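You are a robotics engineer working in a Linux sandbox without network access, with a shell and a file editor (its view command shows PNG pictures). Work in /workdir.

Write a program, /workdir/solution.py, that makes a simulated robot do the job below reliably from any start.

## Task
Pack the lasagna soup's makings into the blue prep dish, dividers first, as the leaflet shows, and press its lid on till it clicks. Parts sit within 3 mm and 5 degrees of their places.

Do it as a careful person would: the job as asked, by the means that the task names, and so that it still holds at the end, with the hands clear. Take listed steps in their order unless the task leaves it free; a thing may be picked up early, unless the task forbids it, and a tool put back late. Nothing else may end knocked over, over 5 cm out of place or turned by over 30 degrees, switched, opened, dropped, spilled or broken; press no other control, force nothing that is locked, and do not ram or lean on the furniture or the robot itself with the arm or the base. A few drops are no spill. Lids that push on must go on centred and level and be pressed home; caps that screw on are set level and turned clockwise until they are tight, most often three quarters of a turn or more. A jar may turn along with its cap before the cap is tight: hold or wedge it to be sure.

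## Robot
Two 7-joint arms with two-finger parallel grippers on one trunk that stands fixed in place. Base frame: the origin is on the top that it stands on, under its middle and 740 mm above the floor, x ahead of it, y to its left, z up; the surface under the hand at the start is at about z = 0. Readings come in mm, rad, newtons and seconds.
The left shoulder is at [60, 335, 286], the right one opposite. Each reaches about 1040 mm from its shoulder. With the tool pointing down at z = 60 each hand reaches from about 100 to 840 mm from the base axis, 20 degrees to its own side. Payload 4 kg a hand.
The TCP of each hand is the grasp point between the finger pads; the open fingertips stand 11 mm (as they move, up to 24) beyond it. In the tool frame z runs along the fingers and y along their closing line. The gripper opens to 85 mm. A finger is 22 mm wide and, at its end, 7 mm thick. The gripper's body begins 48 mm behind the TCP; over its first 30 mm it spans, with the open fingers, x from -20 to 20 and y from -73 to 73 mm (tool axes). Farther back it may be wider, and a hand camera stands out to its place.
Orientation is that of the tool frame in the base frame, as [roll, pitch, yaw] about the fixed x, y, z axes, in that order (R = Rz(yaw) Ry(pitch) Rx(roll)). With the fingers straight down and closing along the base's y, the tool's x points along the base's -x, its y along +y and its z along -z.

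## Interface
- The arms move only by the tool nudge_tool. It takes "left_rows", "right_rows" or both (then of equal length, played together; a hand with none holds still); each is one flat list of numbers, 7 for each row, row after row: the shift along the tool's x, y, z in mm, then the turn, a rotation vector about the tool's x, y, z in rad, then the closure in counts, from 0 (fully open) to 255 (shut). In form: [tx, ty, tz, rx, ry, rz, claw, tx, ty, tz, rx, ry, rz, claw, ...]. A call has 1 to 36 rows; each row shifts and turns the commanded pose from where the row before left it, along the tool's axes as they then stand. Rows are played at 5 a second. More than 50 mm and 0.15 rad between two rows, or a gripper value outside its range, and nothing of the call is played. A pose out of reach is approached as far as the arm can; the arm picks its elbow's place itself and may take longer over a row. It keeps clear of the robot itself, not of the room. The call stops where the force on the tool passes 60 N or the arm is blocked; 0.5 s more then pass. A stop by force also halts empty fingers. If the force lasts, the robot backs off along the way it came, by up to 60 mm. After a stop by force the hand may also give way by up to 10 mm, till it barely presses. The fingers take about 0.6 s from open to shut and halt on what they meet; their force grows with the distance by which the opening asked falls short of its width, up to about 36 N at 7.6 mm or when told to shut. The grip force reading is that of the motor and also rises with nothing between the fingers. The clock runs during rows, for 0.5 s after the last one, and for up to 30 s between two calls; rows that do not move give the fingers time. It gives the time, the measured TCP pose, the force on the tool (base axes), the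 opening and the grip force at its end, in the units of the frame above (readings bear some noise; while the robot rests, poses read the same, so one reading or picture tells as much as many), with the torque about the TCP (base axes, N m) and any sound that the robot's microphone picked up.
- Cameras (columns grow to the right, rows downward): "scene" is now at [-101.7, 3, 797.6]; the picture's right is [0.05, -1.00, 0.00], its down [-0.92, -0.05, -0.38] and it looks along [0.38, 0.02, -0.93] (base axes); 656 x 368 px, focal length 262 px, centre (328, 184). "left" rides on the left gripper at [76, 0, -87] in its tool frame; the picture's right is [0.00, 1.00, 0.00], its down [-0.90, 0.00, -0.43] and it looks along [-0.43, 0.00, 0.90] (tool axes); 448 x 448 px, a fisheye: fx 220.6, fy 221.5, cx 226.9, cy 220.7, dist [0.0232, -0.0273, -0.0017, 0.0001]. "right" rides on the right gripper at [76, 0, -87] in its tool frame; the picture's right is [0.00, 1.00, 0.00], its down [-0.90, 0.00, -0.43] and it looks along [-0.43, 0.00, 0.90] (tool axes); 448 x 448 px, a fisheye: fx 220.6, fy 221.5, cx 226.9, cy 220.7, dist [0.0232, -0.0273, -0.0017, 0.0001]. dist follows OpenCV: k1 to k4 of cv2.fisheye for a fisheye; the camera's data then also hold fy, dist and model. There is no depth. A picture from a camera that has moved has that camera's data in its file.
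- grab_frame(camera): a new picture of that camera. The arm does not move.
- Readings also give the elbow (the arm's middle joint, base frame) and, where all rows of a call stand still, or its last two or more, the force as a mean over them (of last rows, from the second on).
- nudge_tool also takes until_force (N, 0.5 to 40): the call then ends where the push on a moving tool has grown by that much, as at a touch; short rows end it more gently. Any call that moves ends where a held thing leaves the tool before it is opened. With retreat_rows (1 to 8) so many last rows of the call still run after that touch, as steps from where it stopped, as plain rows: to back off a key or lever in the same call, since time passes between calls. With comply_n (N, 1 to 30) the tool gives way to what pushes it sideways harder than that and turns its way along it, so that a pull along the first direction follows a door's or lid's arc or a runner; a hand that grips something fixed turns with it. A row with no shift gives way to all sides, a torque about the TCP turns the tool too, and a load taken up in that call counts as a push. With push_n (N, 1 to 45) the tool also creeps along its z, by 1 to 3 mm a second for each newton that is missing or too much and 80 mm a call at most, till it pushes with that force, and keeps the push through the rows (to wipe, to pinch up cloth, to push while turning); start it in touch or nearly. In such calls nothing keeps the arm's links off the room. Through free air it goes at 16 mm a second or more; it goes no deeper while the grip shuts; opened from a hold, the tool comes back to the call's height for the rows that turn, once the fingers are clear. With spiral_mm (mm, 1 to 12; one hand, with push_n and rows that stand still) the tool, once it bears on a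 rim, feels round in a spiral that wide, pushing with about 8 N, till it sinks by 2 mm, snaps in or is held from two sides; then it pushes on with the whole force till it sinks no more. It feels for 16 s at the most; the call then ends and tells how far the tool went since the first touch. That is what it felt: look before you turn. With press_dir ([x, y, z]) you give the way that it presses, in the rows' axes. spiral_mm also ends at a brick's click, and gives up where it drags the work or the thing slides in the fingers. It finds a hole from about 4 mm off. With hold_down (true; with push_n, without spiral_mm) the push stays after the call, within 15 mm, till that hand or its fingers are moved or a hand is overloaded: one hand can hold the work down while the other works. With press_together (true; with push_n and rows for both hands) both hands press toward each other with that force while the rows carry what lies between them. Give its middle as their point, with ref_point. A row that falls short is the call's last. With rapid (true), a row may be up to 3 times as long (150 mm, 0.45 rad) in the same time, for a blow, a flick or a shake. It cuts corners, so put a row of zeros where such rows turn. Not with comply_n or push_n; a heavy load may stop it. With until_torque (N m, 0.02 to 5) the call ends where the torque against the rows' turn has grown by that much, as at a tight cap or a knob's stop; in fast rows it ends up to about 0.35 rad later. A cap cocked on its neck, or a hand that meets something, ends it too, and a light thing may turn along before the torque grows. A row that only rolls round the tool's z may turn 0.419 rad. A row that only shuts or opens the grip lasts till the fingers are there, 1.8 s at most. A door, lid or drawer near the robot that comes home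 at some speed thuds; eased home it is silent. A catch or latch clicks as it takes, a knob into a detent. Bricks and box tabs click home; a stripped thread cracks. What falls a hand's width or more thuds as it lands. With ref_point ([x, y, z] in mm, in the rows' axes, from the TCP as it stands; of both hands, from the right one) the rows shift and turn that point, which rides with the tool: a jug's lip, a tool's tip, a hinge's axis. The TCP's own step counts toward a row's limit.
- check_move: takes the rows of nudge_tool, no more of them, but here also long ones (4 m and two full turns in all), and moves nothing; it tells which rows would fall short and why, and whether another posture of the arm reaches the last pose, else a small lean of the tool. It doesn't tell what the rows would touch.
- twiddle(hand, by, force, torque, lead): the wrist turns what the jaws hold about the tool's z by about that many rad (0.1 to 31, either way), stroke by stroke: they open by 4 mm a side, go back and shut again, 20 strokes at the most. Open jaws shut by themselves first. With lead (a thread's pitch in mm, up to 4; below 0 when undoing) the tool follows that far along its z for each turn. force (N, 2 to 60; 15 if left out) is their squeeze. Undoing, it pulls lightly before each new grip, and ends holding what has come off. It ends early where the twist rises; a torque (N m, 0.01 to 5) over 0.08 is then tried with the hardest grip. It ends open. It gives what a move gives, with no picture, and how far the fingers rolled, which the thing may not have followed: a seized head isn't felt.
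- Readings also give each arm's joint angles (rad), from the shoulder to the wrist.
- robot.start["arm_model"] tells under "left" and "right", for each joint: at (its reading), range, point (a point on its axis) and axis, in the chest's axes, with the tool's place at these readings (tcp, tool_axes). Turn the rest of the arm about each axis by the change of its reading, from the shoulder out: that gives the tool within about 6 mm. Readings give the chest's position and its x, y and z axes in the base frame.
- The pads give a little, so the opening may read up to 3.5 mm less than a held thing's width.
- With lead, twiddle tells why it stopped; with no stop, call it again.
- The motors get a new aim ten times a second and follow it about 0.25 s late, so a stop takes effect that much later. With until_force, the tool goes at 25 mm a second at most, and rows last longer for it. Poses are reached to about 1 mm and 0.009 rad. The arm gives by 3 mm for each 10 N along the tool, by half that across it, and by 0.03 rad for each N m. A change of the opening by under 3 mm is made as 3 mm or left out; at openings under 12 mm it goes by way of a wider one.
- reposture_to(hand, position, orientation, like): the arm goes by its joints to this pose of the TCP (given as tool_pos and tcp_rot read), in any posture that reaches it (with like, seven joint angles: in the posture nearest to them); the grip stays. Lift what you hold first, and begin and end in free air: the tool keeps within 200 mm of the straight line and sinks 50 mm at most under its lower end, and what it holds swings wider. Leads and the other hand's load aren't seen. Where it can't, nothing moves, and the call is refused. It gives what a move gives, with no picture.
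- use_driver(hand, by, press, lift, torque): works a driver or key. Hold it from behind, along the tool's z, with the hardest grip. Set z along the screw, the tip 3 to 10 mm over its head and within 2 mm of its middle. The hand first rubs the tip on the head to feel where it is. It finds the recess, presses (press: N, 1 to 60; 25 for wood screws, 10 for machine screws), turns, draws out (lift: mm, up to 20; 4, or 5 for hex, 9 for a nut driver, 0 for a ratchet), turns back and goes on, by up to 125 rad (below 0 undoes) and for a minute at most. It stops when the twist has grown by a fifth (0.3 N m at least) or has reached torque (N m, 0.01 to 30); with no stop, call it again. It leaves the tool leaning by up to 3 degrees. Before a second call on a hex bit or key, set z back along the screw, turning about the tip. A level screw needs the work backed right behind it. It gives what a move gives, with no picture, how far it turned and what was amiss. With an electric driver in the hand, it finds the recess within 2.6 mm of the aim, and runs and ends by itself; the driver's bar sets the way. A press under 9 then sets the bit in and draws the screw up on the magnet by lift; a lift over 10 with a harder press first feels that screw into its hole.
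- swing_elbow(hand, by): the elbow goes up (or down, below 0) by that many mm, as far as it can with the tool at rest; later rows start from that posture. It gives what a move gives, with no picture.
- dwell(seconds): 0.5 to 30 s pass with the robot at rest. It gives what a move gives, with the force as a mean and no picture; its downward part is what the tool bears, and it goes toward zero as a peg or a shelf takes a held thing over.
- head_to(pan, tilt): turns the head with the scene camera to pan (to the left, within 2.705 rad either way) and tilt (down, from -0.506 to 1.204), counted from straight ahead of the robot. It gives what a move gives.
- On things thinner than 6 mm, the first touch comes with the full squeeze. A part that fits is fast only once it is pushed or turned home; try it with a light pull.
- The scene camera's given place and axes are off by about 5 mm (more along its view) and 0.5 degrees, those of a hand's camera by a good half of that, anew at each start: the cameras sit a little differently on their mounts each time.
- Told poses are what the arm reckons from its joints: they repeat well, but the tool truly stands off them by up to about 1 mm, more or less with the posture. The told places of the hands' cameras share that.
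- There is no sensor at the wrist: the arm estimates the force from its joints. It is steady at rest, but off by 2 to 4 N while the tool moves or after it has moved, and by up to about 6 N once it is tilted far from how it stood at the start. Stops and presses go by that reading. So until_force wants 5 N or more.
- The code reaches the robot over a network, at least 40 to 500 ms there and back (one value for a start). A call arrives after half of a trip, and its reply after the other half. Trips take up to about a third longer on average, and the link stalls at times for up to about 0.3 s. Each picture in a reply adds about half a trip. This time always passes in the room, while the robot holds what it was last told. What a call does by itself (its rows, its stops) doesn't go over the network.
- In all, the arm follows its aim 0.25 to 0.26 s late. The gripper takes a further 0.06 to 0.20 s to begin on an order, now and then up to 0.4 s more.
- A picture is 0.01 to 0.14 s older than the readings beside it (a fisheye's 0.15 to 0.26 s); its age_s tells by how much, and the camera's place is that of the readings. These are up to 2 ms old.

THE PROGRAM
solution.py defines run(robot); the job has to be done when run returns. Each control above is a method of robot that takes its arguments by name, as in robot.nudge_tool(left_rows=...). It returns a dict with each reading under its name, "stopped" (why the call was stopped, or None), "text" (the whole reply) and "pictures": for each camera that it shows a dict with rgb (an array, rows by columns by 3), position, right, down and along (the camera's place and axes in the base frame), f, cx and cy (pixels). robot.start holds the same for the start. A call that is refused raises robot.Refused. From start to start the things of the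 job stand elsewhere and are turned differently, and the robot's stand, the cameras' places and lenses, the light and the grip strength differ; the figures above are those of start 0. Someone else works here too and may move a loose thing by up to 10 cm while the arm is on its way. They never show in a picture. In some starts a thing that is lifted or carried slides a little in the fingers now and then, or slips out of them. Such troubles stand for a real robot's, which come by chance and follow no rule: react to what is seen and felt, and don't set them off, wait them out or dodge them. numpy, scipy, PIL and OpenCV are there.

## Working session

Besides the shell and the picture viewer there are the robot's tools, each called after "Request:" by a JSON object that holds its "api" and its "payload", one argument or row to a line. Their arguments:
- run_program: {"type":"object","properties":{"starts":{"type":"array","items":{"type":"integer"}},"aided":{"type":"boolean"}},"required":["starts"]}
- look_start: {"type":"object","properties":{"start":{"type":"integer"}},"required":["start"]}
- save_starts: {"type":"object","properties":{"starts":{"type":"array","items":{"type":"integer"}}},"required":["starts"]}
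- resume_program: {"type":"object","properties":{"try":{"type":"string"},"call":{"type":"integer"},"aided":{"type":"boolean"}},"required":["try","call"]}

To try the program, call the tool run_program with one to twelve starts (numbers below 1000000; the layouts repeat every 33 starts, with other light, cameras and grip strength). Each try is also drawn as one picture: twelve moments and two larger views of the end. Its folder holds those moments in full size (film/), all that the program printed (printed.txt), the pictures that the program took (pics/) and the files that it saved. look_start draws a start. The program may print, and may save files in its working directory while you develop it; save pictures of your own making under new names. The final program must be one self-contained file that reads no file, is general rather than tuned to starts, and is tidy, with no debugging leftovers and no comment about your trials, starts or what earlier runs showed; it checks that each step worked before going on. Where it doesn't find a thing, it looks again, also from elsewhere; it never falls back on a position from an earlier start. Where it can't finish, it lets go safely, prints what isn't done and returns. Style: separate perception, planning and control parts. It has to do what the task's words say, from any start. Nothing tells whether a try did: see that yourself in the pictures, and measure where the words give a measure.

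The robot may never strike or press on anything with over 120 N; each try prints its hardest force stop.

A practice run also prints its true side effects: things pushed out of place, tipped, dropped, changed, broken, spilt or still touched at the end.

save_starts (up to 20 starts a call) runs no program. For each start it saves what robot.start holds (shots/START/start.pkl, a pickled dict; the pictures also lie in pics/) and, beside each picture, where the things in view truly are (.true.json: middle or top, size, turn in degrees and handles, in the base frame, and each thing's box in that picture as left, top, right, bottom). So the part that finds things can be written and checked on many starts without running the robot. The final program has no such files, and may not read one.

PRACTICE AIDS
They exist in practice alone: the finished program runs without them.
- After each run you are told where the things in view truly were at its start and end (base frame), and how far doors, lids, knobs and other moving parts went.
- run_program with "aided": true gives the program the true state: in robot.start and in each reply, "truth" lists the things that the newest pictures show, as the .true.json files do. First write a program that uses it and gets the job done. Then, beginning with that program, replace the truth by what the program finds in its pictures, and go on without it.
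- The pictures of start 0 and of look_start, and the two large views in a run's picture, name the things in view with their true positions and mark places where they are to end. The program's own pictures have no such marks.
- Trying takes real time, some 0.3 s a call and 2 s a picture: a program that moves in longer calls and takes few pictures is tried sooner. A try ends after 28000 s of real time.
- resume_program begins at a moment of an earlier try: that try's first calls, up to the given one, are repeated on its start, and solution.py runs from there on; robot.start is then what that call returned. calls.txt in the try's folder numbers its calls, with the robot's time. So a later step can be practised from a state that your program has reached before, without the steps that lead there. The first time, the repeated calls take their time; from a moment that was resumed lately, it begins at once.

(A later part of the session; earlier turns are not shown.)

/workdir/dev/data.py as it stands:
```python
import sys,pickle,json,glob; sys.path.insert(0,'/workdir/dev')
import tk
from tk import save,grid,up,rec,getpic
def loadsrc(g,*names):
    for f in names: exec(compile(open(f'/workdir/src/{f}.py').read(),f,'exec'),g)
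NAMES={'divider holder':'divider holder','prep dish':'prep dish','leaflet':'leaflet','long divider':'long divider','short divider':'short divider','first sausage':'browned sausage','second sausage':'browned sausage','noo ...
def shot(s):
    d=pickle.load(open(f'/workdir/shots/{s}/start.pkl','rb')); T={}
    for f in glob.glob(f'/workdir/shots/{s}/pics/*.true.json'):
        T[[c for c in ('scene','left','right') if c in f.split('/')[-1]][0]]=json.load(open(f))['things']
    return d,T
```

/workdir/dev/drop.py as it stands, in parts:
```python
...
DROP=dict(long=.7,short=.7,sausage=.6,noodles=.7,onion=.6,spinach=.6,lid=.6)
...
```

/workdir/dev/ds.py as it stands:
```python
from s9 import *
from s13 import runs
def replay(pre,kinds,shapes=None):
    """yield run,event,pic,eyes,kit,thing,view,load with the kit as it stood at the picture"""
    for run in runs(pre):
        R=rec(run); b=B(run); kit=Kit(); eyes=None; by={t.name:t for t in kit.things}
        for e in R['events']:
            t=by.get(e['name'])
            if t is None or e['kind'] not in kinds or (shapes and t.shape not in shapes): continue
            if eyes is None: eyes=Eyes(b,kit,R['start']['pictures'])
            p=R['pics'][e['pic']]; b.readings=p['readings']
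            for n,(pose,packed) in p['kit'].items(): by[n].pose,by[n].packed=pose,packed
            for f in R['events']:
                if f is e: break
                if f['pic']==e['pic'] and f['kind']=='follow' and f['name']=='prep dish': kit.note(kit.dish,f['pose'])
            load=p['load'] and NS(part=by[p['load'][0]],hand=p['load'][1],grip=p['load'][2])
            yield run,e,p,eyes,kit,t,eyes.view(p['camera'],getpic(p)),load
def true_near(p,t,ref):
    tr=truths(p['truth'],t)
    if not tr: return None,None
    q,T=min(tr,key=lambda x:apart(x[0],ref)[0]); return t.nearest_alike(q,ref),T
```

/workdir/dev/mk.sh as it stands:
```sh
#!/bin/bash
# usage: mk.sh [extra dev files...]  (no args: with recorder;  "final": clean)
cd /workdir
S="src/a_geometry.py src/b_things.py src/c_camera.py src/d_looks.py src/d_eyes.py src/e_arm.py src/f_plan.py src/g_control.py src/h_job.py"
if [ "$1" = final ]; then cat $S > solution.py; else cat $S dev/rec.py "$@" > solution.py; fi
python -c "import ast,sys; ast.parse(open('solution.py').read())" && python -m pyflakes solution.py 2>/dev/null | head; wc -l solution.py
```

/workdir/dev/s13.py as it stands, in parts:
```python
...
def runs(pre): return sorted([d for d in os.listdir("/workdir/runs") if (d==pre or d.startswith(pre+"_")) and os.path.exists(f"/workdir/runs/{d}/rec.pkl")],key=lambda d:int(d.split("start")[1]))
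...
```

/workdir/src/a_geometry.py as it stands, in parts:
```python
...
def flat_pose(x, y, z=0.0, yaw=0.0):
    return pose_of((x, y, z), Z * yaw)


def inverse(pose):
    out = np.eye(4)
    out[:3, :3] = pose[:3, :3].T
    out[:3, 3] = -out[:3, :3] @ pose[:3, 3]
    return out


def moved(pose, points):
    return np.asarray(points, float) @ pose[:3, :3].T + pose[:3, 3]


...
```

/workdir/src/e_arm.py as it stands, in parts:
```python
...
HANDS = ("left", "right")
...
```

```bash
cd /workdir/dev; cat > endchk.py <<'EOF'
"""usage: endchk.py < lines 'start: dish;long;short;s1;s2;noodle;onion;spinach;lid' each 'x y z yaw'"""
import sys, numpy as np
def wrap(a,p): return (a+p/2)%p-p/2
for line in sys.stdin:
    if not line.strip(): continue
    n,r=line.split(':'); v=[np.array(list(map(float,p.split()))) for p in r.split(';')]
    d=v[0]; a=np.radians(d[3]); R=np.array([[np.cos(a),np.sin(a)],[-np.sin(a),np.cos(a)]])
    loc=[R@(p[:2]-d[:2]) for p in v[1:]]; yaw=[p[3]-d[3] for p in v[1:]]; z=[p[2] for p in v[1:]]
    if loc[2][1]<loc[3][1]:
        for l in (loc,yaw,z): l[2],l[3]=l[3],l[2]
    goals=[(0,0,0,360,30),(30,0,90,180,30),(-38,54,0,180,20),(-38,22,0,180,20),(-38,-38,0,180,19),(68,38,0,0,27),(68,-38,0,0,27),(0,0,0,180,67)]
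    out=[];ok=True
    for nm,l,y,h,g in zip('L S s1 s2 N O Sp lid'.split(),loc,yaw,z,goals):
        e=np.linalg.norm([*(l-g[:2]),h-g[4]]); t=abs(wrap(y-g[2],g[3])) if g[3] else 0
        ok&=e<=3 and t<=5; out.append(f"{nm} {e:.1f}/{t:.0f}")
    print(n,'OK ' if ok else 'BAD',' | '.join(out))
EOF
python endchk.py <<'EOF'
200: 334 135 29 3;333 134 30 3;364 136 30 -87;294 186 20 -177;294 156 20 -178;298 96 19 3;399 176 27 0;403 100 27 0;334 135 67 -178
205: 372 -66 29 -75;373 -66 30 -75;380 -95 30 -165;383 -23 20 -75;416 -16 20 -76;324 -39 19 105;427 -121 27 0;353 -140 27 0;372 -66 67 105
210: 148 75 29 -87;149 75 30 -87;151 45 30 -177;200 116 20 -87;167 115 20 94;108 111 19 93;190 10 27 0;114 5 27 0;148 75 67 94
215: 358 191 29 -176;358 191 30 -176;328 189 30 -86;397 172 20 -176;399 140 20 -176;393 230 19 -177;293 149 27 0;288 223 27 0;358 191 67 -176
220: 411 115 29 -93;411 115 30 -93;409 85 30 -3;435 151 20 -93;468 149 20 -93;376 154 19 -93;444 44 27 0;368 49 27 0;411 115 67 87
225: 298 -20 29 -79;298 -20 30 -79;304 -49 30 -169;345 29 20 -80;312 21 20 -79;253 8 19 -80;347 -80 27 0;274 -93 27 0;298 -20 67 101
EOF
cd ..; grep -n -i "stop" runs/046_start200/calls.txt | head; head -5 runs/046_start200/calls.txt
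```

```text
200 OK  L 1.4/0 | S 0.6/0 | s1 1.2/0 | s2 1.4/1 | N 0.9/0 | O 1.0/0 | Sp 1.1/0 | lid 0.0/1
205 OK  L 1.0/0 | S 0.2/0 | s1 1.8/1 | s2 0.7/0 | N 1.5/0 | O 1.1/0 | Sp 1.5/0 | lid 0.0/0
210 OK  L 1.0/0 | S 1.4/0 | s1 0.2/0 | s2 1.3/1 | N 0.1/0 | O 1.0/0 | Sp 0.4/0 | lid 0.0/1
215 OK  L 0.0/0 | S 0.1/0 | s1 0.7/0 | s2 0.5/0 | N 1.6/1 | O 0.7/0 | Sp 1.3/0 | lid 0.0/0
220 OK  L 0.0/0 | S 0.4/0 | s1 1.6/0 | s2 0.8/0 | N 1.3/0 | O 1.8/0 | Sp 1.5/0 | lid 0.0/0
225 OK  L 0.0/0 | S 0.5/0 | s1 1.9/1 | s2 0.6/0 | N 2.1/1 | O 1.4/0 | Sp 1.1/0 | lid 0.0/0
1 2.5 s reposture_to
2 4.8 s reposture_to
3 7.9 s reposture_to
4 9.3 s head_to
5 9.6 s grab_frame
```

View /workdir/runs/046_start200/film.png

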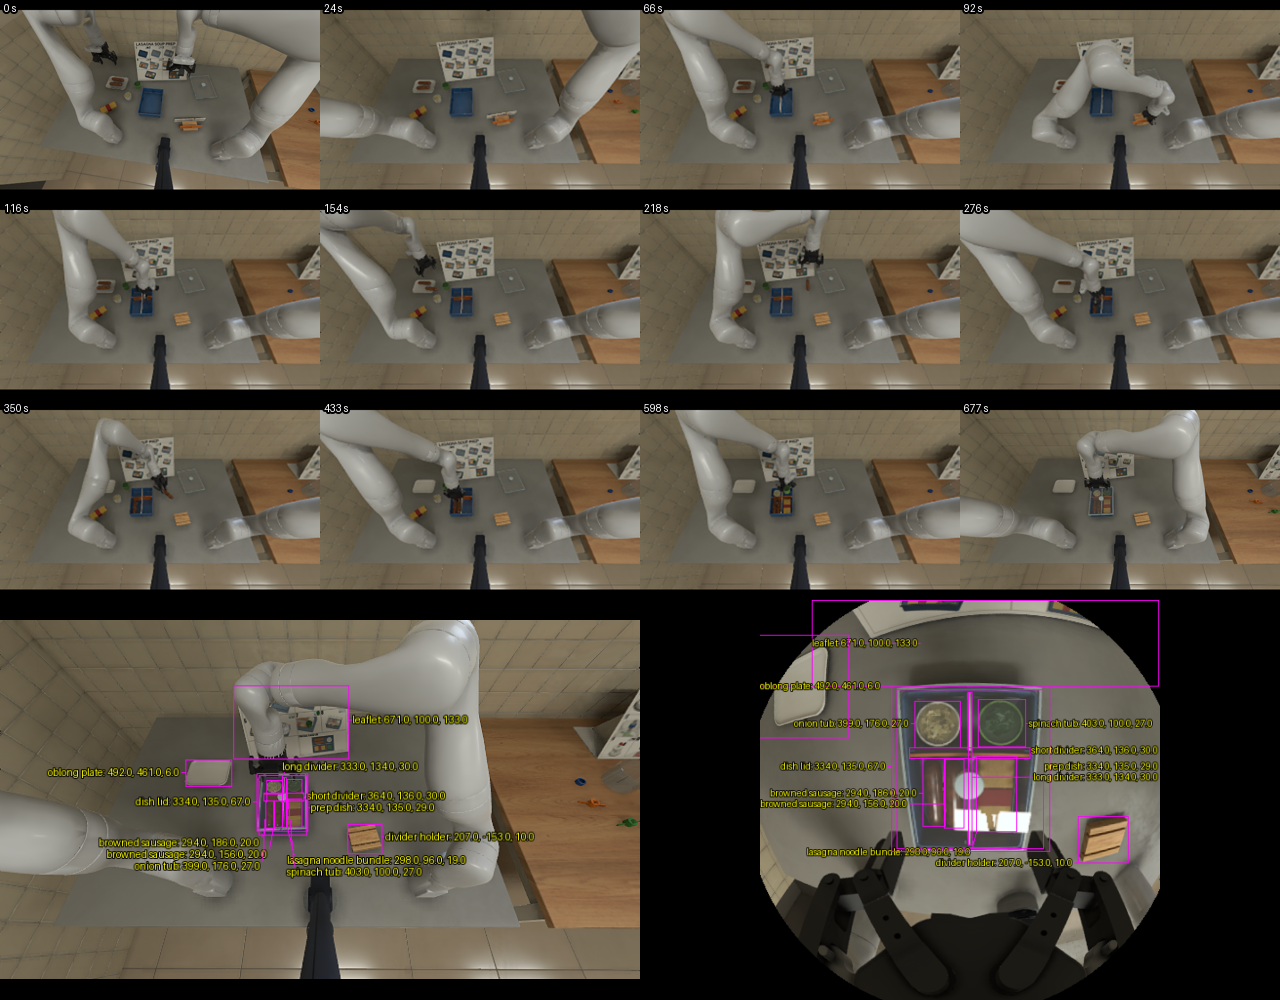

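```bash
cd /workdir; cat runs/046_start200/printed.txt; awk '$2>135 && $2<420' runs/046_start200/calls.txt | awk '{printf "%s:%s:%s ", $1,$2,$4} END{print ""}'; ls runs/046_start200/pics | wc -l; ls runs/046_start200/pics | sed -n 20,90p | tr '\n' ' '
```

```text
first sausage: the left arm was stopped on its way
first sausage: it is not in the fingers
second sausage: the left arm was stopped on its way
second sausage: it is not in the fingers
All is packed and the lid is on.
71:136.8:nudge_tool 72:137.2:grab_frame 73:139.3:nudge_tool 74:141.7:nudge_tool 75:143.5:reposture_to 76:144.9:dwell 77:146.2:nudge_tool 78:148.4:reposture_to 79:150.1:nudge_tool 80:151.4:dwell 81:151.7:grab_frame 82:153.9:reposture_to 83:155.2:dwell 84:155.5:grab_frame 85:157.7:reposture_to 86:158.9:dwell 87:159.2:grab_frame 88:161.4:reposture_to 89:162.7:dwell 90:162.9:grab_frame 91:170.3:reposture_to 92:171.9:nudge_tool 93:173.3:nudge_tool 94:177.1:nudge_tool 95:178.7:nudge_tool 96:181.7:nudge_tool 97:185.5:reposture_to 98:186.8:nudge_tool 99:192.0:nudge_tool 100:193.4:nudge_tool 101:196.0:nudge_tool 102:197.5:nudge_tool 103:197.8:check_move 104:199.1:dwell 105:199.4:grab_frame 106:200.9:nudge_tool 107:205.7:nudge_tool 108:206.0:grab_frame 109:207.5:nudge_tool 110:208.9:nudge_tool 111:210.8:nudge_tool 112:212.0:nudge_tool 113:213.3:dwell 114:214.5:nudge_tool 115:216.5:reposture_to 116:218.3:nudge_tool 117:219.6:dwell 118:220.1:grab_frame 119:222.2:reposture_to 120:223.5:dwell 121:223.8:grab_frame 122:226.4:reposture_to 123:227.6:dwell 124:228.0:grab_frame 125:230.2:reposture_to 126:231.5:dwell 127:231.8:grab_frame 128:235.1:reposture_to 129:236.7:nudge_tool 130:237.1:check_move 131:238.4:dwell 132:238.7:grab_frame 133:240.2:nudge_tool 134:245.1:nudge_tool 135:245.3:grab_frame 136:247.1:nudge_tool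 137:249.6:nudge_tool 138:253.1:reposture_to 139:254.4:dwell 140:254.7:grab_frame 141:256.4:nudge_tool 142:258.4:nudge_tool 143:259.7:dwell 144:260.0:grab_frame 145:261.5:nudge_tool 146:263.7:nudge_tool 147:265.3:nudge_tool 148:267.1:nudge_tool 149:268.8:nudge_tool 150:269.0:grab_frame 151:275.7:reposture_to 152:277.0:dwell 153:277.3:grab_frame 154:278.9:nudge_tool 155:282.9:reposture_to 156:284.5:nudge_tool 157:284.8:check_move 158:286.1:dwell 159:286.4:grab_frame 160:287.9:nudge_tool 161:292.5:nudge_tool 162:292.8:grab_frame 163:294.2:nudge_tool 164:295.8:nudge_tool 165:298.2:nudge_tool 166:301.2:reposture_to 167:302.5:dwell 168:303.9:nudge_tool 169:306.1:reposture_to 170:307.9:nudge_tool 171:309.3:dwell 172:309.5:grab_frame 173:312.0:reposture_to 174:313.3:dwell 175:313.6:grab_frame 176:315.7:reposture_to 177:317.0:dwell 178:317.4:grab_frame 179:319.6:reposture_to 180:320.9:dwell 181:321.2:grab_frame 182:328.5:reposture_to 183:330.1:nudge_tool 184:331.7:nudge_tool 185:335.6:nudge_tool 186:337.8:nudge_tool 187:340.3:nudge_tool 188:343.4:reposture_to 189:344.6:nudge_tool 190:350.0:nudge_tool 191:351.4:nudge_tool 192:354.0:nudge_tool 193:355.3:nudge_tool 194:358.3:reposture_to 195:359.7:nudge_tool 196:360.0:check_move 197:361.3:dwell 198:361.6:grab_frame 199:363.1:nudge_tool 200:368.2:nudge_tool 201:368.4:grab_frame 202:369.9:nudge_tool 203:371.5:nudge_tool 204:373.4:nudge_tool 205:374.8:nudge_tool 206:376.1:dwell 207:377.5:nudge_tool 208:379.9:reposture_to 209:381.5:nudge_tool 210:382.8:dwell 211:383.1:grab_frame 212:385.6:reposture_to 213:386.9:dwell 214:387.2:grab_frame 215:389.8:reposture_to 216:391.1:dwell 217:391.4:grab_frame 218:393.7:reposture_to 219:395.0:dwell 220:395.4:grab_frame 221:399.1:reposture_to 222:400.9:nudge_tool 223:401.3:check_move 224:402.6:dwell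 225:402.8:grab_frame 226:404.4:nudge_tool 227:409.4:nudge_tool 228:409.7:grab_frame 229:411.2:nudge_tool 230:412.6:nudge_tool 231:415.0:nudge_tool 232:419.1:reposture_to 
146
048_left.png 054_left.json 054_left.png 058_left.json 058_left.png 065_left.json 065_left.png 070_left.json 070_left.png 081_left.json 081_left.png 087_left.json 087_left.png 091_left.json 091_left.png 101_left.json 101_left.png 105_left.json 105_left.png 108_left.json 108_left.png 112_left.json 112_left.png 130_left.json 130_left.png 134_left.json 134_left.png 145_left.json 145_left.png 148_left.json 148_left.png 151_left.json 151_left.png 155_left.json 155_left.png 160_left.json 160_left.png 164_left.json 164_left.png 169_left.json 169_left.png 174_left.json 174_left.png 180_left.json 180_left.png 184_left.json 184_left.png 190_left.json 190_left.png 194_left.json 194_left.png 205_left.json 205_left.png 208_left.json 208_left.png 211_left.json 211_left.png 214_left.json 214_left.png 233_left.json 233_left.png 236_left.json 236_left.png 247_left.json 247_left.png 250_left.json 250_left.png 254_left.json 254_left.png 257_left.json 257_left.png 
```

```bash
cd /workdir; cat dev/slips.py | head -60; cat dev/rec.py | head -60
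```

```text
from pv import *
from s13 import runs
for pre in sys.argv[1:]:
  for run in runs(pre):
    R=rec(run); C=R['calls']; held={}
    for i,(n,kw,r) in enumerate(C):
        if 'left_tool_pos' not in r: continue
        for h in HANDS:
            g=r[h+'_finger_gap']
            if n=='nudge_tool' and h+'_rows' in kw:
                ask=(255-kw[h+'_rows'][-1])/3
                if h in held and ask>held[h][0]+1: held.pop(h)
                if h not in held and g>ask+1.5 and ask<55 and len(kw[h+'_rows'])==14 and not any(kw[h+'_rows'][:6]): held[h]=(ask,g,i,r[h+'_tool_pos'],r['time_s']); continue
            if h in held and (g<max(held[h][0]+1.2,held[h][1]-5) or 'left the tool' in str(r['stopped'])):
                ask,g0,i0,p0,t0=held.pop(h)
                pic=[p for p in R['pics'] if p['call']>i][:1]
                nm={0:'div/lid',21:'sausage',44:'noodle',50:'tub'}.get(round(ask),'?')
                print(run,nm,f'gap {g0:.1f}->{g:.1f}',n,'call',i+1,f'(+{i-i0}, {r["time_s"]-t0:.1f}s)','from',np.round(p0),'at',np.round(r[h+'_tool_pos']),str(r['stopped'])[:30],r.get('heard'))

# ---------------- development recorder
import pickle,time,traceback
np.set_printoptions(precision=2,suppress=True,linewidth=170)
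NAMES={'divider holder':'divider holder','prep dish':'prep dish','leaflet':'leaflet','long divider':'long divider','short divider':'short divider','first sausage':'browned sausage','second sausage':'browned sausage','noodle bundle':'lasagna noodle bundle','onion tub':'onion tub','spinach tub':'spinach tub','lid':'dish lid'}
class Rec:
    def __init__(s,robot): s._r=robot; s.start=robot.start; s.Refused=robot.Refused; s.calls=[]; s.events=[]; s.truth=robot.start.get('truth',[]); s.pics=[]; s.all={}; s.job=None
    def __getattr__(s,n):
        f=getattr(s._r,n)
        def g(**kw):
            try: r=f(**kw)
            except s.Refused as e: print('   refused',n,str(e)[:100]); s.calls.append((n,kw,{'refused':str(e)})); raise
            if 'truth' in r: s.truth=r['truth']
            s.calls.append((n,kw,{k:v for k,v in r.items() if k not in('pictures','text')}))
            if r.get('heard') and r['heard']!='snap': print('   heard',r['heard'],'call',len(s.calls))
            for k in r:
                if 'out of reach' in k or 'fall short' in k: print('  ',k,str(r[k])[:160])
            if n=='grab_frame':
                p=dict(r['pictures'][kw['camera']]); p['png']=cv2.imencode('.png',p.pop('rgb'))[1]
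                J=s.job
                s.pics.append(dict(camera=kw['camera'],pic=p,truth=r.get('truth'),call=len(s.calls),readings={k:v for k,v in J.body.readings.items() if k not in('pictures','text','truth','arm_model')},
                    kit={t.name:(None if t.pose is None else t.pose.copy(),t.packed) for t in J.kit.things},load=None if J.load is None else (J.load.part.name,J.load.hand,J.load.grip.copy())))
            return r
        return g
    def dump(s):
        pickle.dump(dict(start=s.start,calls=s.calls,pics=s.pics,events=s.events),open('rec.pkl','wb'))
def true_poses(truth,thing):
    return [(flat_pose(t['centre'][0],t['centre'][1],t['centre'][2]-thing.size[2]/2,np.radians(t['yaw'])),t) for t in truth or [] if t['name']==NAMES[thing.name]]
_run=run
_init=Job.__init__
def run(robot):
    global REC
    REC=Rec(robot)
    def init(self,r): REC.job=self; _init(self,r)
    Job.__init__=init
    t0=time.process_time()
    try: _run(REC)
    except Exception: print(traceback.format_exc()[-500:])
    finally:
        verdict(); print('cpu',round(time.process_time()-t0),'pics',len(REC.pics)); REC.dump()
def _log(name):
    f=getattr(Eyes,name)
    def g(self,thing,view,*a,**k):
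        r=f(self,thing,view,*a,**k)
        REC.events.append(dict(kind=name,name=getattr(thing,'name',None),pic=len(REC.pics)-1,nv=len(view) if isinstance(view,list) else 1,state={t.name:(None if t.pose is None else t.pose.copy(),t.packed,t.lost,t.sided) for t in self.kit.things},args=[x for x in a if isinstance(x,np.ndarray)],result=r,pose=None if getattr(thing,'pose',None) is None else thing.pose.copy()))
        if r is None or r is False: print('   eyes',name,getattr(thing,'name',''),'->',r,'pic',len(REC.pics)-1)
        return r
    setattr(Eyes,name,g)
for _n in('search','follow','orient','measure','measure_in_dish','measure_grip','locate'): _log(_n)
def verdict():
    T=REC.truth; kit=Kit(); D=true_poses(T,kit.dish)
    if not D: return
    out=[]
    for t in (*kit.parts,kit.lid):
        tr=true_poses(T,t)
        if not tr: out.append(t.shape+' ?'); continue
        q,x=min(((inverse(D[0][0]@t.place)@q,x) for q,x in tr),key=lambda a:np.linalg.norm(a[0][:3,3]))
        out.append(f"{t.shape[:4]}({q[0,3]:.1f},{q[1,3]:.1f},{x['foot_top_z'][0]-t.place[2,3]:.0f}|{np.degrees(wrap(yaw_of(q),t.period)) if t.period else 0:.0f},{x['tilt']})")
    print('TRUE',*out)
def _say(name,fmt):
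```

```bash
cd /workdir; cp solution.py dev/final_v1.py; dev/mk.sh; sed -n 60,120p dev/rec.py
```

```text
2323 solution.py
def _say(name,fmt):
    f=getattr(Job,name)
    def g(self,*a,**k):
        print('  >',name,fmt(self,*a,**k),'call',len(REC.calls)); return f(self,*a,**k)
    setattr(Job,name,g)
def where(J,t):
    c=(t.pose@t.middle)[:3,3]; tr=true_poses(REC.truth,t); s=f"{t.name} at {c.round()} tilt {np.degrees(tilt_of(t.pose)):.0f}"
    if tr: x=min((x for _,x in tr),key=lambda x:np.linalg.norm(x['centre']-c)); s+=f" (true {(x['centre']-c).round()} tilt {x['tilt']})"
    d=J.kit.in_dish(t); return s+('' if d is None else f' in dish {d.round()}')
_say('rescue',where); _say('drag',lambda J,t,target,w=0:f"{t.name} by {(inverse(target)@t.pose@t.middle)[:2,3].round(1)} yaw {np.degrees(wrap(yaw_of(inverse(target)@t.pose),np.pi)):.0f} wall {w:.0f}")
_say('square',lambda J:J.load.part.name); _say('hand_over',lambda J:f'{lean_of(J.load.grip):.1f}')
_rest=Job.find
def _find(self,t):
    _rest(self,t); print('  > found',where(self,t),'pic',len(REC.pics)-1)
Job.find=_find
```

Request:
{"api": "run_program", "payload": {
  "starts": [200],
  "aided": true
}}

```text
start 200: the program ran to its end; ended at 491 s after 275 calls; force stops 0; side effects: none; picture: runs/047_start200/film.png
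truly, at the start (base frame, mm): prep dish middle [332.0, 134.0, 29.0], turned 3.0 degrees; long divider middle [231.0, -149.0, 30.0], turned -80.0 degrees; short divider middle [183.0, -157.0, 30.0], turned -80.0 degrees; browned sausage middle [467.0, 461.0, 19.0], turned -87.0 degrees; browned sausage middle [517.0, 461.0, 19.0], turned -92.0 degrees; lasagna noodle bundle middle [250.0, 444.0, 13.0], turned -48.0 degrees; onion tub middle [362.0, 325.0, 21.0], turned 37.0 degrees; spinach tub middle [480.0, 278.0, 21.0], turned 145.0 degrees; dish lid middle [557.0, -257.0, 17.0], turned -167.0 degrees; oblong plate middle [492.0, 461.0, 6.0], turned -90.0 degrees; divider holder middle [207.0, -153.0, 10.0], turned -80.0 degrees; leaflet middle [671.0, 100.0, 133.0], turned -81.0 degrees
truly, at the end (base frame, mm): prep dish middle [333.0, 134.0, 29.0], turned 3.0 degrees; long divider middle [332.0, 135.0, 30.0], turned 3.0 degrees; short divider middle [362.0, 136.0, 30.0], turned -88.0 degrees; browned sausage middle [292.0, 156.0, 20.0], turned -178.0 degrees; browned sausage middle [294.0, 186.0, 20.0], turned -178.0 degrees; lasagna noodle bundle middle [296.0, 95.0, 19.0], turned 2.0 degrees; onion tub middle [399.0, 175.0, 27.0], turned 25.0 degrees; spinach tub middle [402.0, 100.0, 27.0], turned 74.0 degrees; dish lid middle [333.0, 134.0, 67.0], turned -177.0 degrees; leaflet middle [671.0, 100.0, 133.0], turned -81.0 degrees; divider holder middle [207.0, -153.0, 10.0], turned -80.0 degrees; oblong plate middle [492.0, 461.0, 6.0], turned -90.0 degrees
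first sausage: the left arm was stopped on its way
  > found first sausage at [410. 268.  14.] tilt 0 (true [1. 0. 0.] tilt 0) pic 17
   eyes measure_in_dish first sausage -> None pic 22
  > drag second sausage by [ 3.9 -0.7] yaw -0 wall -0 call 142
  > drag noodle bundle by [3.6 1.1] yaw -1 wall 0 call 174
  > drag noodle bundle by [-2.1 -2.2] yaw -1 wall 0 call 183
All is packed and the lid is on.
TRUE long(-0.9,1.1,0|0,0) shor(0.5,0.9,0|-1,0) saus(1.8,-0.0,0|-1,0) saus(-1.8,2.1,0|-1,0) nood(-1.0,1.0,0|-1,0) onio(0.4,-0.3,0|0,0) spin(-0.3,0.9,0|0,0) lid(0.0,0.0,0|0,0)
cpu 24 pics 52
```

```bash
cd /workdir/dev; python slips.py 047 044 2>&1 | tail -30; cat lm.py | head -30; cat mall.py | head -50
```

```text
047_start200 sausage gap 23.7->19.2 reposture_to call 76 (+2, 4.8s) from [516. 460.  47.] at [422. 267. 138.] stopped (left hand): the held  None
044_start56 sausage gap 23.9->19.1 reposture_to call 114 (+2, 3.7s) from [432. 261.  47.] at [446. 177. 136.] stopped (left hand): the held  thud
044_start63 sausage gap 24.0->19.9 reposture_to call 75 (+2, 4.3s) from [400. 408.  47.] at [403. 260. 133.] stopped (left hand): the held  None
from st import *
R=rec(sys.argv[1]); name=sys.argv[2]; last=None; arms=armsof(R['start'])
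for i,(n,kw,r) in enumerate(R['calls']):
    for t in r.get('truth',[]):
        if t['name']==name:
            s=(t['centre'],t['yaw'])
            if s!=last: print(i+1,n,s)
            last=s
a,b=map(int,sys.argv[3:5]) if len(sys.argv)>3 else (0,0)
for i,(n,kw,r) in list(enumerate(R['calls']))[a:b]:
    if 'refused' in r or 'left_tool_pos' not in r: print(i+1,n); continue
    print(i+1,n,[k for k in kw][:2],*[f"{np.round(r[h+'_tool_pos'])} {np.round(r[h+'_tcp_rot'],2)} g{r[h+'_finger_gap']:.0f} F{np.linalg.norm(r[h+'_contact_force']):.0f} |" for h in HANDS],r['stopped'] or '',r.get('heard',''))
from ds import *
out={}
for pre in sys.argv[1].split(','):
  for run,e,p,eyes,kit,t,view,load in replay(pre,['measure_in_dish'],sys.argv[2:]):
        r=eyes.measure_in_dish(t,view)
        if r is None: out.setdefault(t.shape+' none',[]).append((run,e['pic'])); continue
        q,T=true_near(p,t,r); D=truths(p['truth'],kit.dish)
        if q is None or not D: continue
        true=inverse(D[0][0])@q; m=inverse(kit.dish.pose)@r; d=(m-true)[:2,3]
        out.setdefault(t.shape,[]).append((*d,np.degrees(wrap(yaw_of(m)-yaw_of(true),np.pi)) if t.period else 0))
        if np.linalg.norm(d)>1.9: print(run,e['pic'],t.shape,d,'true',(true[:2,3]-t.place[:2,3]),'eye',moved(inverse(kit.dish.pose),view.eye).round())
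  tk._C.clear()
for k,v in out.items():
    if 'none' in k: print(k,v); continue
    v=np.array(v); print(k,len(v),v.mean(0),v.std(0),np.abs(v).max(0))
```

```bash
cd /workdir/dev; python lm.py 047_start200 "browned sausage" 70 80 | tail -10; python - <<'EOF'
from st import *
R=rec('047_start200')
for i,(n,kw,r) in list(enumerate(R['calls']))[66:78]:
    if 'left_tool_pos' in r: print(i+1,n,r['left_finger_gap'],r['left_gripper_force'],r['left_contact_force'],r['stopped'])
print()
for e in R['events']:
    if e['kind']=='measure_in_dish' and 'sausage' in e['name']:
        p=R['pics'][e['pic']]
        D=[t for t in p['truth'] if t['name']=='prep dish'][0]; Dp=flat_pose(*D['centre'][:2],0,np.radians(D['yaw']))
        tr=[moved(inverse(Dp),t['centre'])[:2].round(1) for t in p['truth'] if t['name']=='browned sausage']
        print(e['pic'],e['name'],None if e['result'] is None else (inverse(e['state']['prep dish'][0])@e['result'])[:2,3].round(1),tr)
EOF
```

```text
71 nudge_tool ['left_rows'] [515. 460. 135.] [3.14 0.   1.53] g39 F1 | [ 410. -258.  926.] [1.78 0.58 1.89] g85 F2 |  
72 nudge_tool ['left_rows', 'until_force'] [515. 460.  47.] [3.14 0.   1.53] g39 F2 | [ 410. -258.  926.] [1.78 0.58 1.89] g85 F3 |  
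73 grab_frame
74 nudge_tool ['left_rows'] [516. 460.  47.] [3.14 0.   1.53] g24 F2 | [ 410. -258.  926.] [1.78 0.58 1.89] g85 F2 |  
75 nudge_tool ['left_rows'] [516. 460. 136.] [3.14 0.   1.53] g24 F2 | [ 410. -258.  926.] [1.78 0.58 1.89] g85 F2 |  
76 reposture_to ['hand', 'position'] [422. 267. 138.] [-3.12  0.05  0.7 ] g19 F2 | [ 410. -258.  926.] [1.78 0.58 1.89] g85 F3 | stopped (left hand): the held thing left the tool; the commanded pose is now the measured one 
77 dwell ['seconds'] [423. 267. 138.] [-3.12  0.05  0.7 ] g22 F2 | [ 410. -258.  926.] [1.78 0.58 1.89] g85 F3 |  
78 nudge_tool ['left_rows'] [423. 267. 138.] [-3.12  0.05  0.7 ] g28 F1 | [ 410. -258.  926.] [1.78 0.58 1.89] g85 F3 |  
79 reposture_to ['hand', 'position'] [382. 244. 260.] [-3.14  0.    0.52] g28 F1 | [ 410. -258.  926.] [1.78 0.58 1.89] g85 F3 |  
80 nudge_tool ['left_rows'] [382. 244. 260.] [-3.14  0.    0.52] g85 F1 | [ 410. -258.  926.] [1.78 0.58 1.89] g85 F3 |  
67 nudge_tool 39.2 0.1 [-0.2, -1.0, -1.3] None
69 dwell 39.2 0.1 [-0.2, -0.9, -1.4] None
71 nudge_tool 39.2 0.1 [-0.3, -0.1, -1.1] None
72 nudge_tool 39.2 0.0 [-2.0, 0.9, 1.0] None
74 nudge_tool 23.7 14.7 [-1.7, 0.9, 0.6] None
75 nudge_tool 23.7 14.6 [-2.2, -0.3, -0.1] None
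76 reposture_to 19.2 0.1 [-1.5, -0.6, 0.2] stopped (left hand): the held thing left the tool; the commanded pose is now the measured one
77 dwell 21.8 0.2 [-1.5, -0.7, -0.2] None
78 nudge_tool 28.1 0.0 [-1.3, -0.5, -0.4] None

22 first sausage None [array([150.9, 319.5]), array([-36.2,  54. ])]
23 first sausage [-36.2  54.1] [array([150.9, 319.5]), array([-36.2,  54. ])]
28 second sausage [-34.1  21.3] [array([-35.9,  21.9]), array([-36.2,  54. ])]
29 second sausage [-38.9  23.6] [array([-39.8,  24.1]), array([-36.2,  54. ])]
47 first sausage [-35.4  53.7] [array([-39.8,  24.1]), array([-36.2,  54. ])]
47 second sausage [-39.6  23.8] [array([-39.8,  24.1]), array([-36.2,  54. ])]
```

```bash
cd /workdir/dev; for p in $(ls ../runs | cut -c1-3 | sort -u); do d=$(ls -d ../runs/${p}_* | head -1); n=$(ls -d ../runs/${p}_* | wc -l); dr=$(grep -c "induced\|DROP" $d/solution.py 2>/dev/null); sa=$(grep -o '"sausage": Handling([^)]*)' $d/solution.py | head -1); echo "$p n=$n drop=$dr $sa rec=$(ls $d | grep -c rec.pkl)"; done; head -30 drop.py
```

```text
003 n=1 drop=  rec=0
004 n=1 drop=0  rec=0
005 n=1 drop=0  rec=0
006 n=1 drop=0  rec=0
007 n=1 drop=0  rec=0
008 n=1 drop=0  rec=0
009 n=1 drop=0  rec=0
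010 n=1 drop=0  rec=0
011 n=1 drop=0  rec=0
012 n=1 drop=0  rec=0
013 n=1 drop=0  rec=0
014 n=1 drop=0  rec=0
015 n=1 drop=0  rec=0
016 n=1 drop=0  rec=0
017 n=1 drop=0  rec=0
018 n=2 drop=0 "sausage": Handling(28.5, 39, 24, 9.5, lowest_tips=RIM + 1) rec=1
019 n=1 drop=0  rec=0
020 n=1 drop=0  rec=0
021 n=1 drop=0  rec=0
022 n=4 drop=0  rec=0
023 n=3 drop=0  rec=0
024 n=6 drop=0 "sausage": Handling(25, 39, 21, 17.3, lowest_tips=RIM + 1, pitches=(0.0,) rec=1
025 n=1 drop=0 "sausage": Handling(25, 39, 21, 17.3, lowest_tips=RIM + 1, pitches=(0.0,) rec=1
026 n=1 drop=0  rec=0
027 n=1 drop=0 "sausage": Handling(25, 39, 21, 17.3, lowest_tips=RIM + 1, pitches=(0.0,) rec=1
028 n=1 drop=0 "sausage": Handling(25, 39, 21, 17.3, lowest_tips=RIM + 1, pitches=(0.0,) rec=1
029 n=12 drop=0 "sausage": Handling(25, 39, 21, 17.3, lowest_tips=RIM + 1, pitches=(0.0,) rec=1
030 n=1 drop=0 "sausage": Handling(25, 39, 21, 17.3, lowest_tips=RIM + 1, pitches=(0.0,) rec=1
031 n=12 drop=0 "sausage": Handling(25, 39, 21, 17.3, lowest_tips=RIM + 1, pitches=(0.0,) rec=1
032 n=1 drop=0 "sausage": Handling(25, 39, 21, 17.3, lowest_tips=RIM + 1, pitches=(0.0,) rec=1
033 n=1 drop=0 "sausage": Handling(25, 39, 21, 17.3, lowest_tips=RIM + 1, pitches=(0.0,) rec=1
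034 n=1 drop=0 "sausage": Handling(25, 39, 21, 17.3, lowest_tips=RIM + 1, pitches=(0.0,) rec=1
035 n=1 drop=0 "sausage": Handling(25, 39, 21, 17.3, lowest_tips=RIM + 1, pitches=(0.0,) rec=1
036 n=1 drop=0 "sausage": Handling(25, 39, 21, 17.3, lowest_tips=RIM + 1, pitches=(0.0,) rec=1
037 n=1 drop=0  rec=0
038 n=4 drop=0 "sausage": Handling(25, 39, 21, 17.3, lowest_tips=RIM + 1, pitches=(0.0,) rec=1
039 n=10 drop=0 "sausage": Handling(25, 39, 21, 17.3, lowest_tips=RIM + 1, pitches=(0.0,) rec=1
040 n=4 drop=4 "sausage": Handling(25, 39, 21, 17.3, lowest_tips=RIM + 1, pitches=(0.0,) rec=1
041 n=6 drop=4 "sausage": Handling(25, 39, 21, 17.3, lowest_tips=RIM + 1, pitches=(0.0,) rec=1
042 n=6 drop=4 "sausage": Handling(25, 39, 21, 17.3, lowest_tips=RIM + 1, pitches=(0.0,) rec=1
043 n=4 drop=4 "sausage": Handling(25, 39, 21, 17.3, lowest_tips=RIM + 1, pitches=(0.0,) rec=1
044 n=11 drop=0 "sausage": Handling(25, 39, 21, 17.3, lowest_tips=RIM + 1, pitches=(0.0,) rec=1
045 n=6 drop=4 "sausage": Handling(25, 39, 21, 17.3, lowest_tips=RIM + 1, pitches=(0.0,) rec=1
046 n=6 drop=0 "sausage": Handling(25, 39, 21, 17.3, lowest_tips=RIM + 1, pitches=(0.0,) rec=0
047 n=1 drop=0 "sausage": Handling(25, 39, 21, 17.3, lowest_tips=RIM + 1, pitches=(0.0,) rec=1

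# ---- practice only: let go of things on their way
DROP=dict(long=.7,short=.7,sausage=.6,noodles=.7,onion=.6,spinach=.6,lid=.6)
_swing=Body.swing; _carry=Job.carry; _fetch=Job.fetch
ARMED=[None]; DONE=set(); RNG=[]
def fetch(self,part):
    _fetch(self,part)
    if not RNG: RNG.append(np.random.default_rng(int(REC.start['pictures']['scene']['rgb'].sum())))
    if part.name not in DONE:
        DONE.add(part.name)
        if RNG[0].random()<DROP[part.shape]: ARMED[0]=part
Job.fetch=fetch
def swing(self,hand,posture):
    J=REC.job
    if ARMED[0] is not None and J.load and J.load.hand==hand:
        part,ARMED[0]=ARMED[0],None; f=min(RNG[0].uniform(.55,1.03),1); q=self.posture(hand)
        _swing(self,hand,q+f*(posture-q)); o=self.opening[hand]
        self.grip(hand,min(self.gap(hand)+25,85)); self.settle(); self.grip(hand,o); self.settle()
        D=true_poses(REC.truth,J.kit.dish); c=moved(inverse(J.kit.dish.pose),self.tool(hand)[:3,3])
        print('  DROP',part.name,'at dish',c.round(),'call',len(REC.calls))
        raise Setback('induced')
    return _swing(self,hand,posture)
Body.swing=swinggrep: ../runs/003_start0/solution.py: No such file or directory
```

```bash
cd /workdir/dev; python slips.py 024 029 031 038 039 044 2>&1 | cut -c1-190; python - <<'EOF'
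from st import *
from s13 import runs
# sausage grips: gap and motor force at grip and just before release
for pre in ('039','044','047'):
  for run in runs(pre):
    R=rec(run); out=[]
    for i,(n,kw,r) in enumerate(R['calls']):
        for h in HANDS:
            if n=='nudge_tool' and h+'_rows' in kw and 'left_tool_pos' in r and abs((255-kw[h+'_rows'][-1])/3-21)<0.1 and len(kw[h+'_rows'])==14 and not any(kw[h+'_rows'][:6]):
                out.append(f"{r[h+'_finger_gap']:.1f}/{r[h+'_gripper_force']:.0f}")
    print(run,*out)
EOF
```

```text
024_start100 div/lid gap 4.0->0.0 nudge_tool call 44 (+1, 2.0s) from [ 196. -367.   58.] at [ 197. -367.  135.] stopped in row 7 (left hand):  None
024_start101 sausage gap 24.0->18.0 nudge_tool call 101 (+33, 43.3s) from [467. 461.  47.] at [465. 479.  54.] stopped in row 20 (left hand): None
024_start101 sausage gap 24.0->19.9 nudge_tool call 145 (+32, 41.2s) from [467. 462.  47.] at [465. 480.  53.] stopped in row 19 (left hand): None
024_start101 sausage gap 24.0->19.9 nudge_tool call 190 (+33, 41.1s) from [466. 463.  47.] at [464. 481.  53.] stopped in row 20 (left hand): None
024_start101 sausage gap 24.0->20.4 nudge_tool call 235 (+33, 42.7s) from [466. 464.  47.] at [464. 482.  53.] stopped in row 18 (left hand): None
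024_start101 sausage gap 24.0->19.9 nudge_tool call 279 (+32, 39.0s) from [466. 460.  47.] at [463. 478.  93.] stopped in row 9 (left hand):  None
024_start104 div/lid gap 4.0->0.0 reposture_to call 21 (+2, 4.3s) from [ 176. -206.   56.] at [401. -75. 135.] stopped (left hand): the held  None
024_start105 sausage gap 23.9->20.1 nudge_tool call 160 (+34, 44.1s) from [514. 395.  47.] at [520. 412. 116.] stopped in row 5 (left hand):  None
024_start105 sausage gap 24.5->20.5 reposture_to call 211 (+33, 43.8s) from [503. 368.  47.] at [392.  96. 159.] stopped (left hand): the held  None
029_start2 noodle gap 47.5->44.5 nudge_tool call 146 (+1, 2.6s) from [256. 439.  37.] at [255. 439. 135.] stopped in row 9 (left hand):  None
029_start4 sausage gap 24.0->20.8 nudge_tool call 79 (+6, 9.6s) from [371. 442.  46.] at [338. 105. 124.] stopped in row 3 (left hand):  thud
029_start4 sausage gap 24.0->20.5 nudge_tool call 101 (+1, 1.6s) from [324. 459.  47.] at [323. 458. 111.] stopped in row 6 (left hand):  None
029_start4 div/lid gap 33.5->0.0 reposture_to call 237 (+2, 4.3s) from [ 416. -221.   37.] at [407. -74. 182.] stopped (right hand): the held None
029_start13 div/lid gap 33.7->0.0 nudge_tool call 198 (+1, 1.3s) from [ 411. -368.   37.] at [ 411. -369.   90.] stopped in row 4 (right hand): None
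031_start8 sausage gap 24.0->20.4 reposture_to call 99 (+2, 6.6s) from [438. 292.  47.] at [342. -34. 135.] stopped (left hand): the held  None
031_start12 sausage gap 24.4->20.0 reposture_to call 75 (+2, 6.0s) from [479. 329.  46.] at [359. 163. 138.] stopped (left hand): the held  thud
031_start12 sausage gap 24.1->20.4 nudge_tool call 115 (+1, 2.2s) from [437. 357.  47.] at [438. 357. 136.] stopped in row 8 (left hand):  None
031_start25 sausage gap 24.5->20.2 reposture_to call 71 (+2, 5.1s) from [536. 242.  47.] at [464.  62. 135.] stopped (left hand): the held  None
031_start26 div/lid gap 33.7->0.0 reposture_to call 205 (+3, 5.7s) from [ 470. -270.   37.] at [ 362. -102.  246.] stopped (right hand): the held thud
038_start8 noodle gap 47.7->43.5 nudge_tool call 141 (+1, 2.0s) from [181. 289.  38.] at [180. 288. 132.] stopped in row 7 (right hand): None
038_start18 div/lid gap 33.6->0.0 nudge_tool call 497 (+1, 2.2s) from [ 530. -390.   37.] at [ 529. -389.  135.] stopped in row 8 (right hand): None
039_start4 sausage gap 24.0->20.8 nudge_tool call 80 (+6, 10.3s) from [371. 442.  47.] at [336. 105. 109.] stopped in row 6 (left hand):  None
039_start4 div/lid gap 33.5->0.0 reposture_to call 251 (+2, 4.2s) from [ 416. -221.   37.] at [ 416. -108.  170.] stopped (right hand): the held None
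039_start32 div/lid gap 4.1->0.0 nudge_tool call 19 (+1, 1.6s) from [ 258. -348.   57.] at [ 258. -348.  132.] stopped in row 6 (left hand):  None
039_start32 noodle gap 47.6->44.4 nudge_tool call 183 (+1, 2.0s) from [223. 196.  38.] at [223. 195. 135.] stopped in row 8 (right hand): None
039_start104 noodle gap 47.2->43.9 reposture_to call 120 (+2, 4.4s) from [227. 309.  38.] at [288. 249. 139.] stopped (right hand): the held thud
039_start105 sausage gap 24.5->20.5 reposture_to call 96 (+2, 5.9s) from [513. 394.  46.] at [461. 101. 136.] stopped (left hand): the held  None
039_start105 div/lid gap 33.5->0.0 nudge_tool call 261 (+1, 2.0s) from [ 426. -381.   38.] at [ 426. -380.  129.] stopped in row 7 (right hand): None
039_start105 div/lid gap 33.5->0.0 nudge_tool call 290 (+1, 1.5s) from [ 429. -380.   38.] at [ 428. -381.  100.] stopped in row 5 (right hand): None
044_start56 sausage gap 23.9->19.1 reposture_to call 114 (+2, 3.7s) from [432. 261.  47.] at [446. 177. 136.] stopped (left hand): the held  thud
044_start63 sausage gap 24.0->19.9 reposture_to call 75 (+2, 4.3s) from [400. 408.  47.] at [403. 260. 133.] stopped (left hand): the held  None
039_start4 24.0/9 24.3/10
039_start9 24.0/8 24.4/9
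039_start12 24.1/8 24.4/8
039_start26 24.5/11 24.5/11
039_start27 24.5/8 24.5/9
039_start29 23.7/10 23.9/12
039_start31 24.0/14 24.0/15
039_start32 25.2/13 25.2/15
039_start104 24.1/9 24.1/8
039_start105 24.5/8 23.9/7 24.5/8
044_start49 23.7/16 24.0/15
044_start50 24.1/10 24.1/11
044_start52 24.0/9 24.0/8
044_start53 23.5/13 23.5/15
044_start54 23.6/9 24.0/9
044_start55 24.5/13 24.0/11
044_start56 23.9/10 23.9/10 23.9/10
044_start57 24.4/7 24.4/7
044_start58 24.0/12 25.3/20
044_start63 24.0/9 24.0/8 24.0/8
044_start165 24.0/8 24.0/8
047_start200 23.7/15 24.1/14 24.1/15
```

```bash
cd /workdir/dev; cat land.py | head -40; cat drags.py | head -40; timeout 500 python mall.py 044,047,045 2>&1 | tail -25
```

```text
from ds import *
out={}
for pre in sys.argv[1].split(','):
  for run in runs(pre):
    R=rec(run); kit=Kit(); by={t.name:t for t in kit.things}
    for t in kit.parts[2:]:
        ev=[e for e in R['events'] if e['name']==t.name]
        for a,b in zip(ev,ev[1:]):
            if a['kind']=='measure_grip' and b['kind']=='measure_in_dish' and a['result'] is not None:
                p,p2=R['pics'][a['pic']],R['pics'][b['pic']]
                if not p2['truth']: continue
                D=truths(p2['truth'],kit.dish)[0][0]; tool=toolof(p['readings'],p['camera']); est=tool@inverse(a['result'])
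                way=np.sign((inverse(D)@est)[0,0]) if t.period else 0
                q,T=true_near(p2,t,D@t.place); m=inverse(D)@q; d=m[:2,3]-t.place[:2,3]
                out.setdefault((t.name,way),[]).append((*d,np.degrees(wrap(yaw_of(m),np.pi)) if t.period else 0))
                if np.linalg.norm(d)>2.4: print(run,t.name,way,d,'grip',a['result'][:3,3],np.degrees(rotvec_of(a['result']@TOOL_DOWN))[1].round())
  tk._C.clear()
for k,v in sorted(out.items()):
    v=np.array(v); print(k,len(v),'med',np.median(v,0),'sd',v.std(0),'>2.2: %.2f'%(np.linalg.norm(v[:,:2],axis=1)>2.2).mean())
from ds import *
import re
np.set_printoptions(precision=1,suppress=True,linewidth=170)
for run in [r for pre in sys.argv[1:] for r in runs(pre)]:
    R=rec(run); txt=open(f'/workdir/runs/{run}/printed.txt').read(); kit=Kit(); by={t.name:t for t in kit.things}
    for m in re.finditer(r'> drag (.*?) by \[(.*?)\] yaw (\S+) wall (\S+) call (\d+)',txt):
        t=by[m[1]]; c=int(m[5])
        def tru(i):
            T=R['calls'][i][2].get('truth'); D=truths(T,kit.dish)[0][0]
            return min(((inverse(D@t.place)@q)[:2,3] for q,_ in truths(T,t)),key=np.linalg.norm)
        ev=[e for e in R['events'] if e['kind']=='measure_in_dish' and e['name']==t.name and R['pics'][e['pic']]['call']>c]
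        e=ev[0]; c2=R['pics'][e['pic']]['call']
        dish=[f for f in R['events'] if f['pic']==e['pic'] and f['kind']=='follow'][-1]['pose']
        after=None if e['result'] is None else (inverse(dish@t.place)@e['result'])[:2,3]
        seg=[r for n,kw,r in R['calls'][c:c2]]
        h=[kw['hand'] for n,kw,r in R['calls'][c:c2] if n=='reposture_to'] or ['left']
        fz=max(max(r.get(k+'_contact_force',[0,0,0])[2] for k in('left','right')) for r in seg)
        print(run,t.shape,'meas',m[2],'true',tru(c-1),'-> true',tru(c2-1),'meas',after,'fz',fz)
044_start52 6 long [ 2.88 -0.11] true [-0.98  0.17] eye [ 29.   2. 224.]
044_start56 19 sausage [-1.5  -1.32] true [ 2.17 -0.37] eye [ 51.  54. 214.]
044_start63 47 noodles [ 1.82 -1.01] true [ 0.66 -0.61] eye [  0.  33. 252.]
047_start200 34 noodles [ 3.59 -0.86] true [0.06 1.94] eye [ 69. -38. 198.]
long 35 [ 0.    0.01 -0.03] [0.88 0.41 0.17] [2.88 0.9  0.86]
short 35 [-0.17  0.03  0.03] [0.6  0.55 0.37] [1.49 1.2  1.14]
sausage 82 [-0.05 -0.2   0.21] [0.65 0.52 0.51] [1.78 1.32 1.23]
noodles 42 [ 0.06 -0.18  0.05] [0.9  0.59 0.42] [3.59 1.37 0.87]
onion 34 [-0.11  0.19  0.  ] [0.73 0.73 0.  ] [1.48 1.8  0.  ]
spinach 34 [ 0.04 -0.08  0.  ] [0.59 0.67 0.  ] [1.72 1.5  0.  ]
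sausage none [('047_start200', 22)]
```

```bash
cd /workdir/dev; cat ds.py; cat see.py | head -50; python drags.py 047 044 2>&1 | tail -30
```

```text
from s9 import *
from s13 import runs
def replay(pre,kinds,shapes=None):
    """yield run,event,pic,eyes,kit,thing,view,load with the kit as it stood at the picture"""
    for run in runs(pre):
        R=rec(run); b=B(run); kit=Kit(); eyes=None; by={t.name:t for t in kit.things}
        for e in R['events']:
            t=by.get(e['name'])
            if t is None or e['kind'] not in kinds or (shapes and t.shape not in shapes): continue
            if eyes is None: eyes=Eyes(b,kit,R['start']['pictures'])
            p=R['pics'][e['pic']]; b.readings=p['readings']
            for n,(pose,packed) in p['kit'].items(): by[n].pose,by[n].packed=pose,packed
            for f in R['events']:
                if f is e: break
                if f['pic']==e['pic'] and f['kind']=='follow' and f['name']=='prep dish': kit.note(kit.dish,f['pose'])
            load=p['load'] and NS(part=by[p['load'][0]],hand=p['load'][1],grip=p['load'][2])
            yield run,e,p,eyes,kit,t,eyes.view(p['camera'],getpic(p)),load
def true_near(p,t,ref):
    tr=truths(p['truth'],t)
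    if not tr: return None,None
    q,T=min(tr,key=lambda x:apart(x[0],ref)[0]); return t.nearest_alike(q,ref),T
from st import *
R=rec(sys.argv[1]); save('a',grid([getpic(R['pics'][int(i)])['rgb'] for i in sys.argv[2:]],3))
047_start200 sausage meas  3.9 -0.7 true [ 2.1 -0.1] -> true [-1.8  2.1] meas [-0.9  1.6] fz 8.7
047_start200 noodles meas 3.6 1.1 true [0.1 1.9] -> true [-3.1 -0.9] meas [-2.1 -2.2] fz 6.4
047_start200 noodles meas -2.1 -2.2 true [-3.1 -0.9] -> true [-1.  1.] meas [-0.4 -0.4] fz 7.5
044_start49 sausage meas 4.3 0.6 true [3.6 0.3] -> true [ 0.7 -0.4] meas [0.5 1.6] fz 8.9
044_start49 noodles meas -2.   1.7 true [-1.3  1.4] -> true [-0.6 -1.5] meas [-1.2 -1.9] fz 10.3
044_start49 noodles meas -1.2 -1.9 true [-0.6 -1.5] -> true [0.9 0.9] meas [-0.4 -0. ] fz 7.1
044_start50 sausage meas 2.4 0.5 true [2.5 0.5] -> true [-0.5  0.7] meas [-0.4  2.3] fz 8.3
044_start50 sausage meas -0.4  2.3 true [-0.5  0.7] -> true [ 0.4 -1.3] meas [ 0.3 -1. ] fz 8.0
044_start55 sausage meas 0.4 4.5 true [0.7 1.1] -> true [ 1.9 -2.9] meas [ 1.6 -1.4] fz 7.3
044_start55 sausage meas  1.6 -1.4 true [ 1.9 -2.9] -> true [-0.2  0. ] meas [-0.7  1.8] fz 11.1
044_start56 sausage meas  0.8 -4.2 true [ 2.2 -0.4] -> true [0.9 3.6] meas [0.1 0.7] fz 7.6
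044_start58 sausage meas 4.4 0.9 true [3.8 0.1] -> true [ 0.7 -0.7] meas [ 0.3 -1.2] fz 7.4
```

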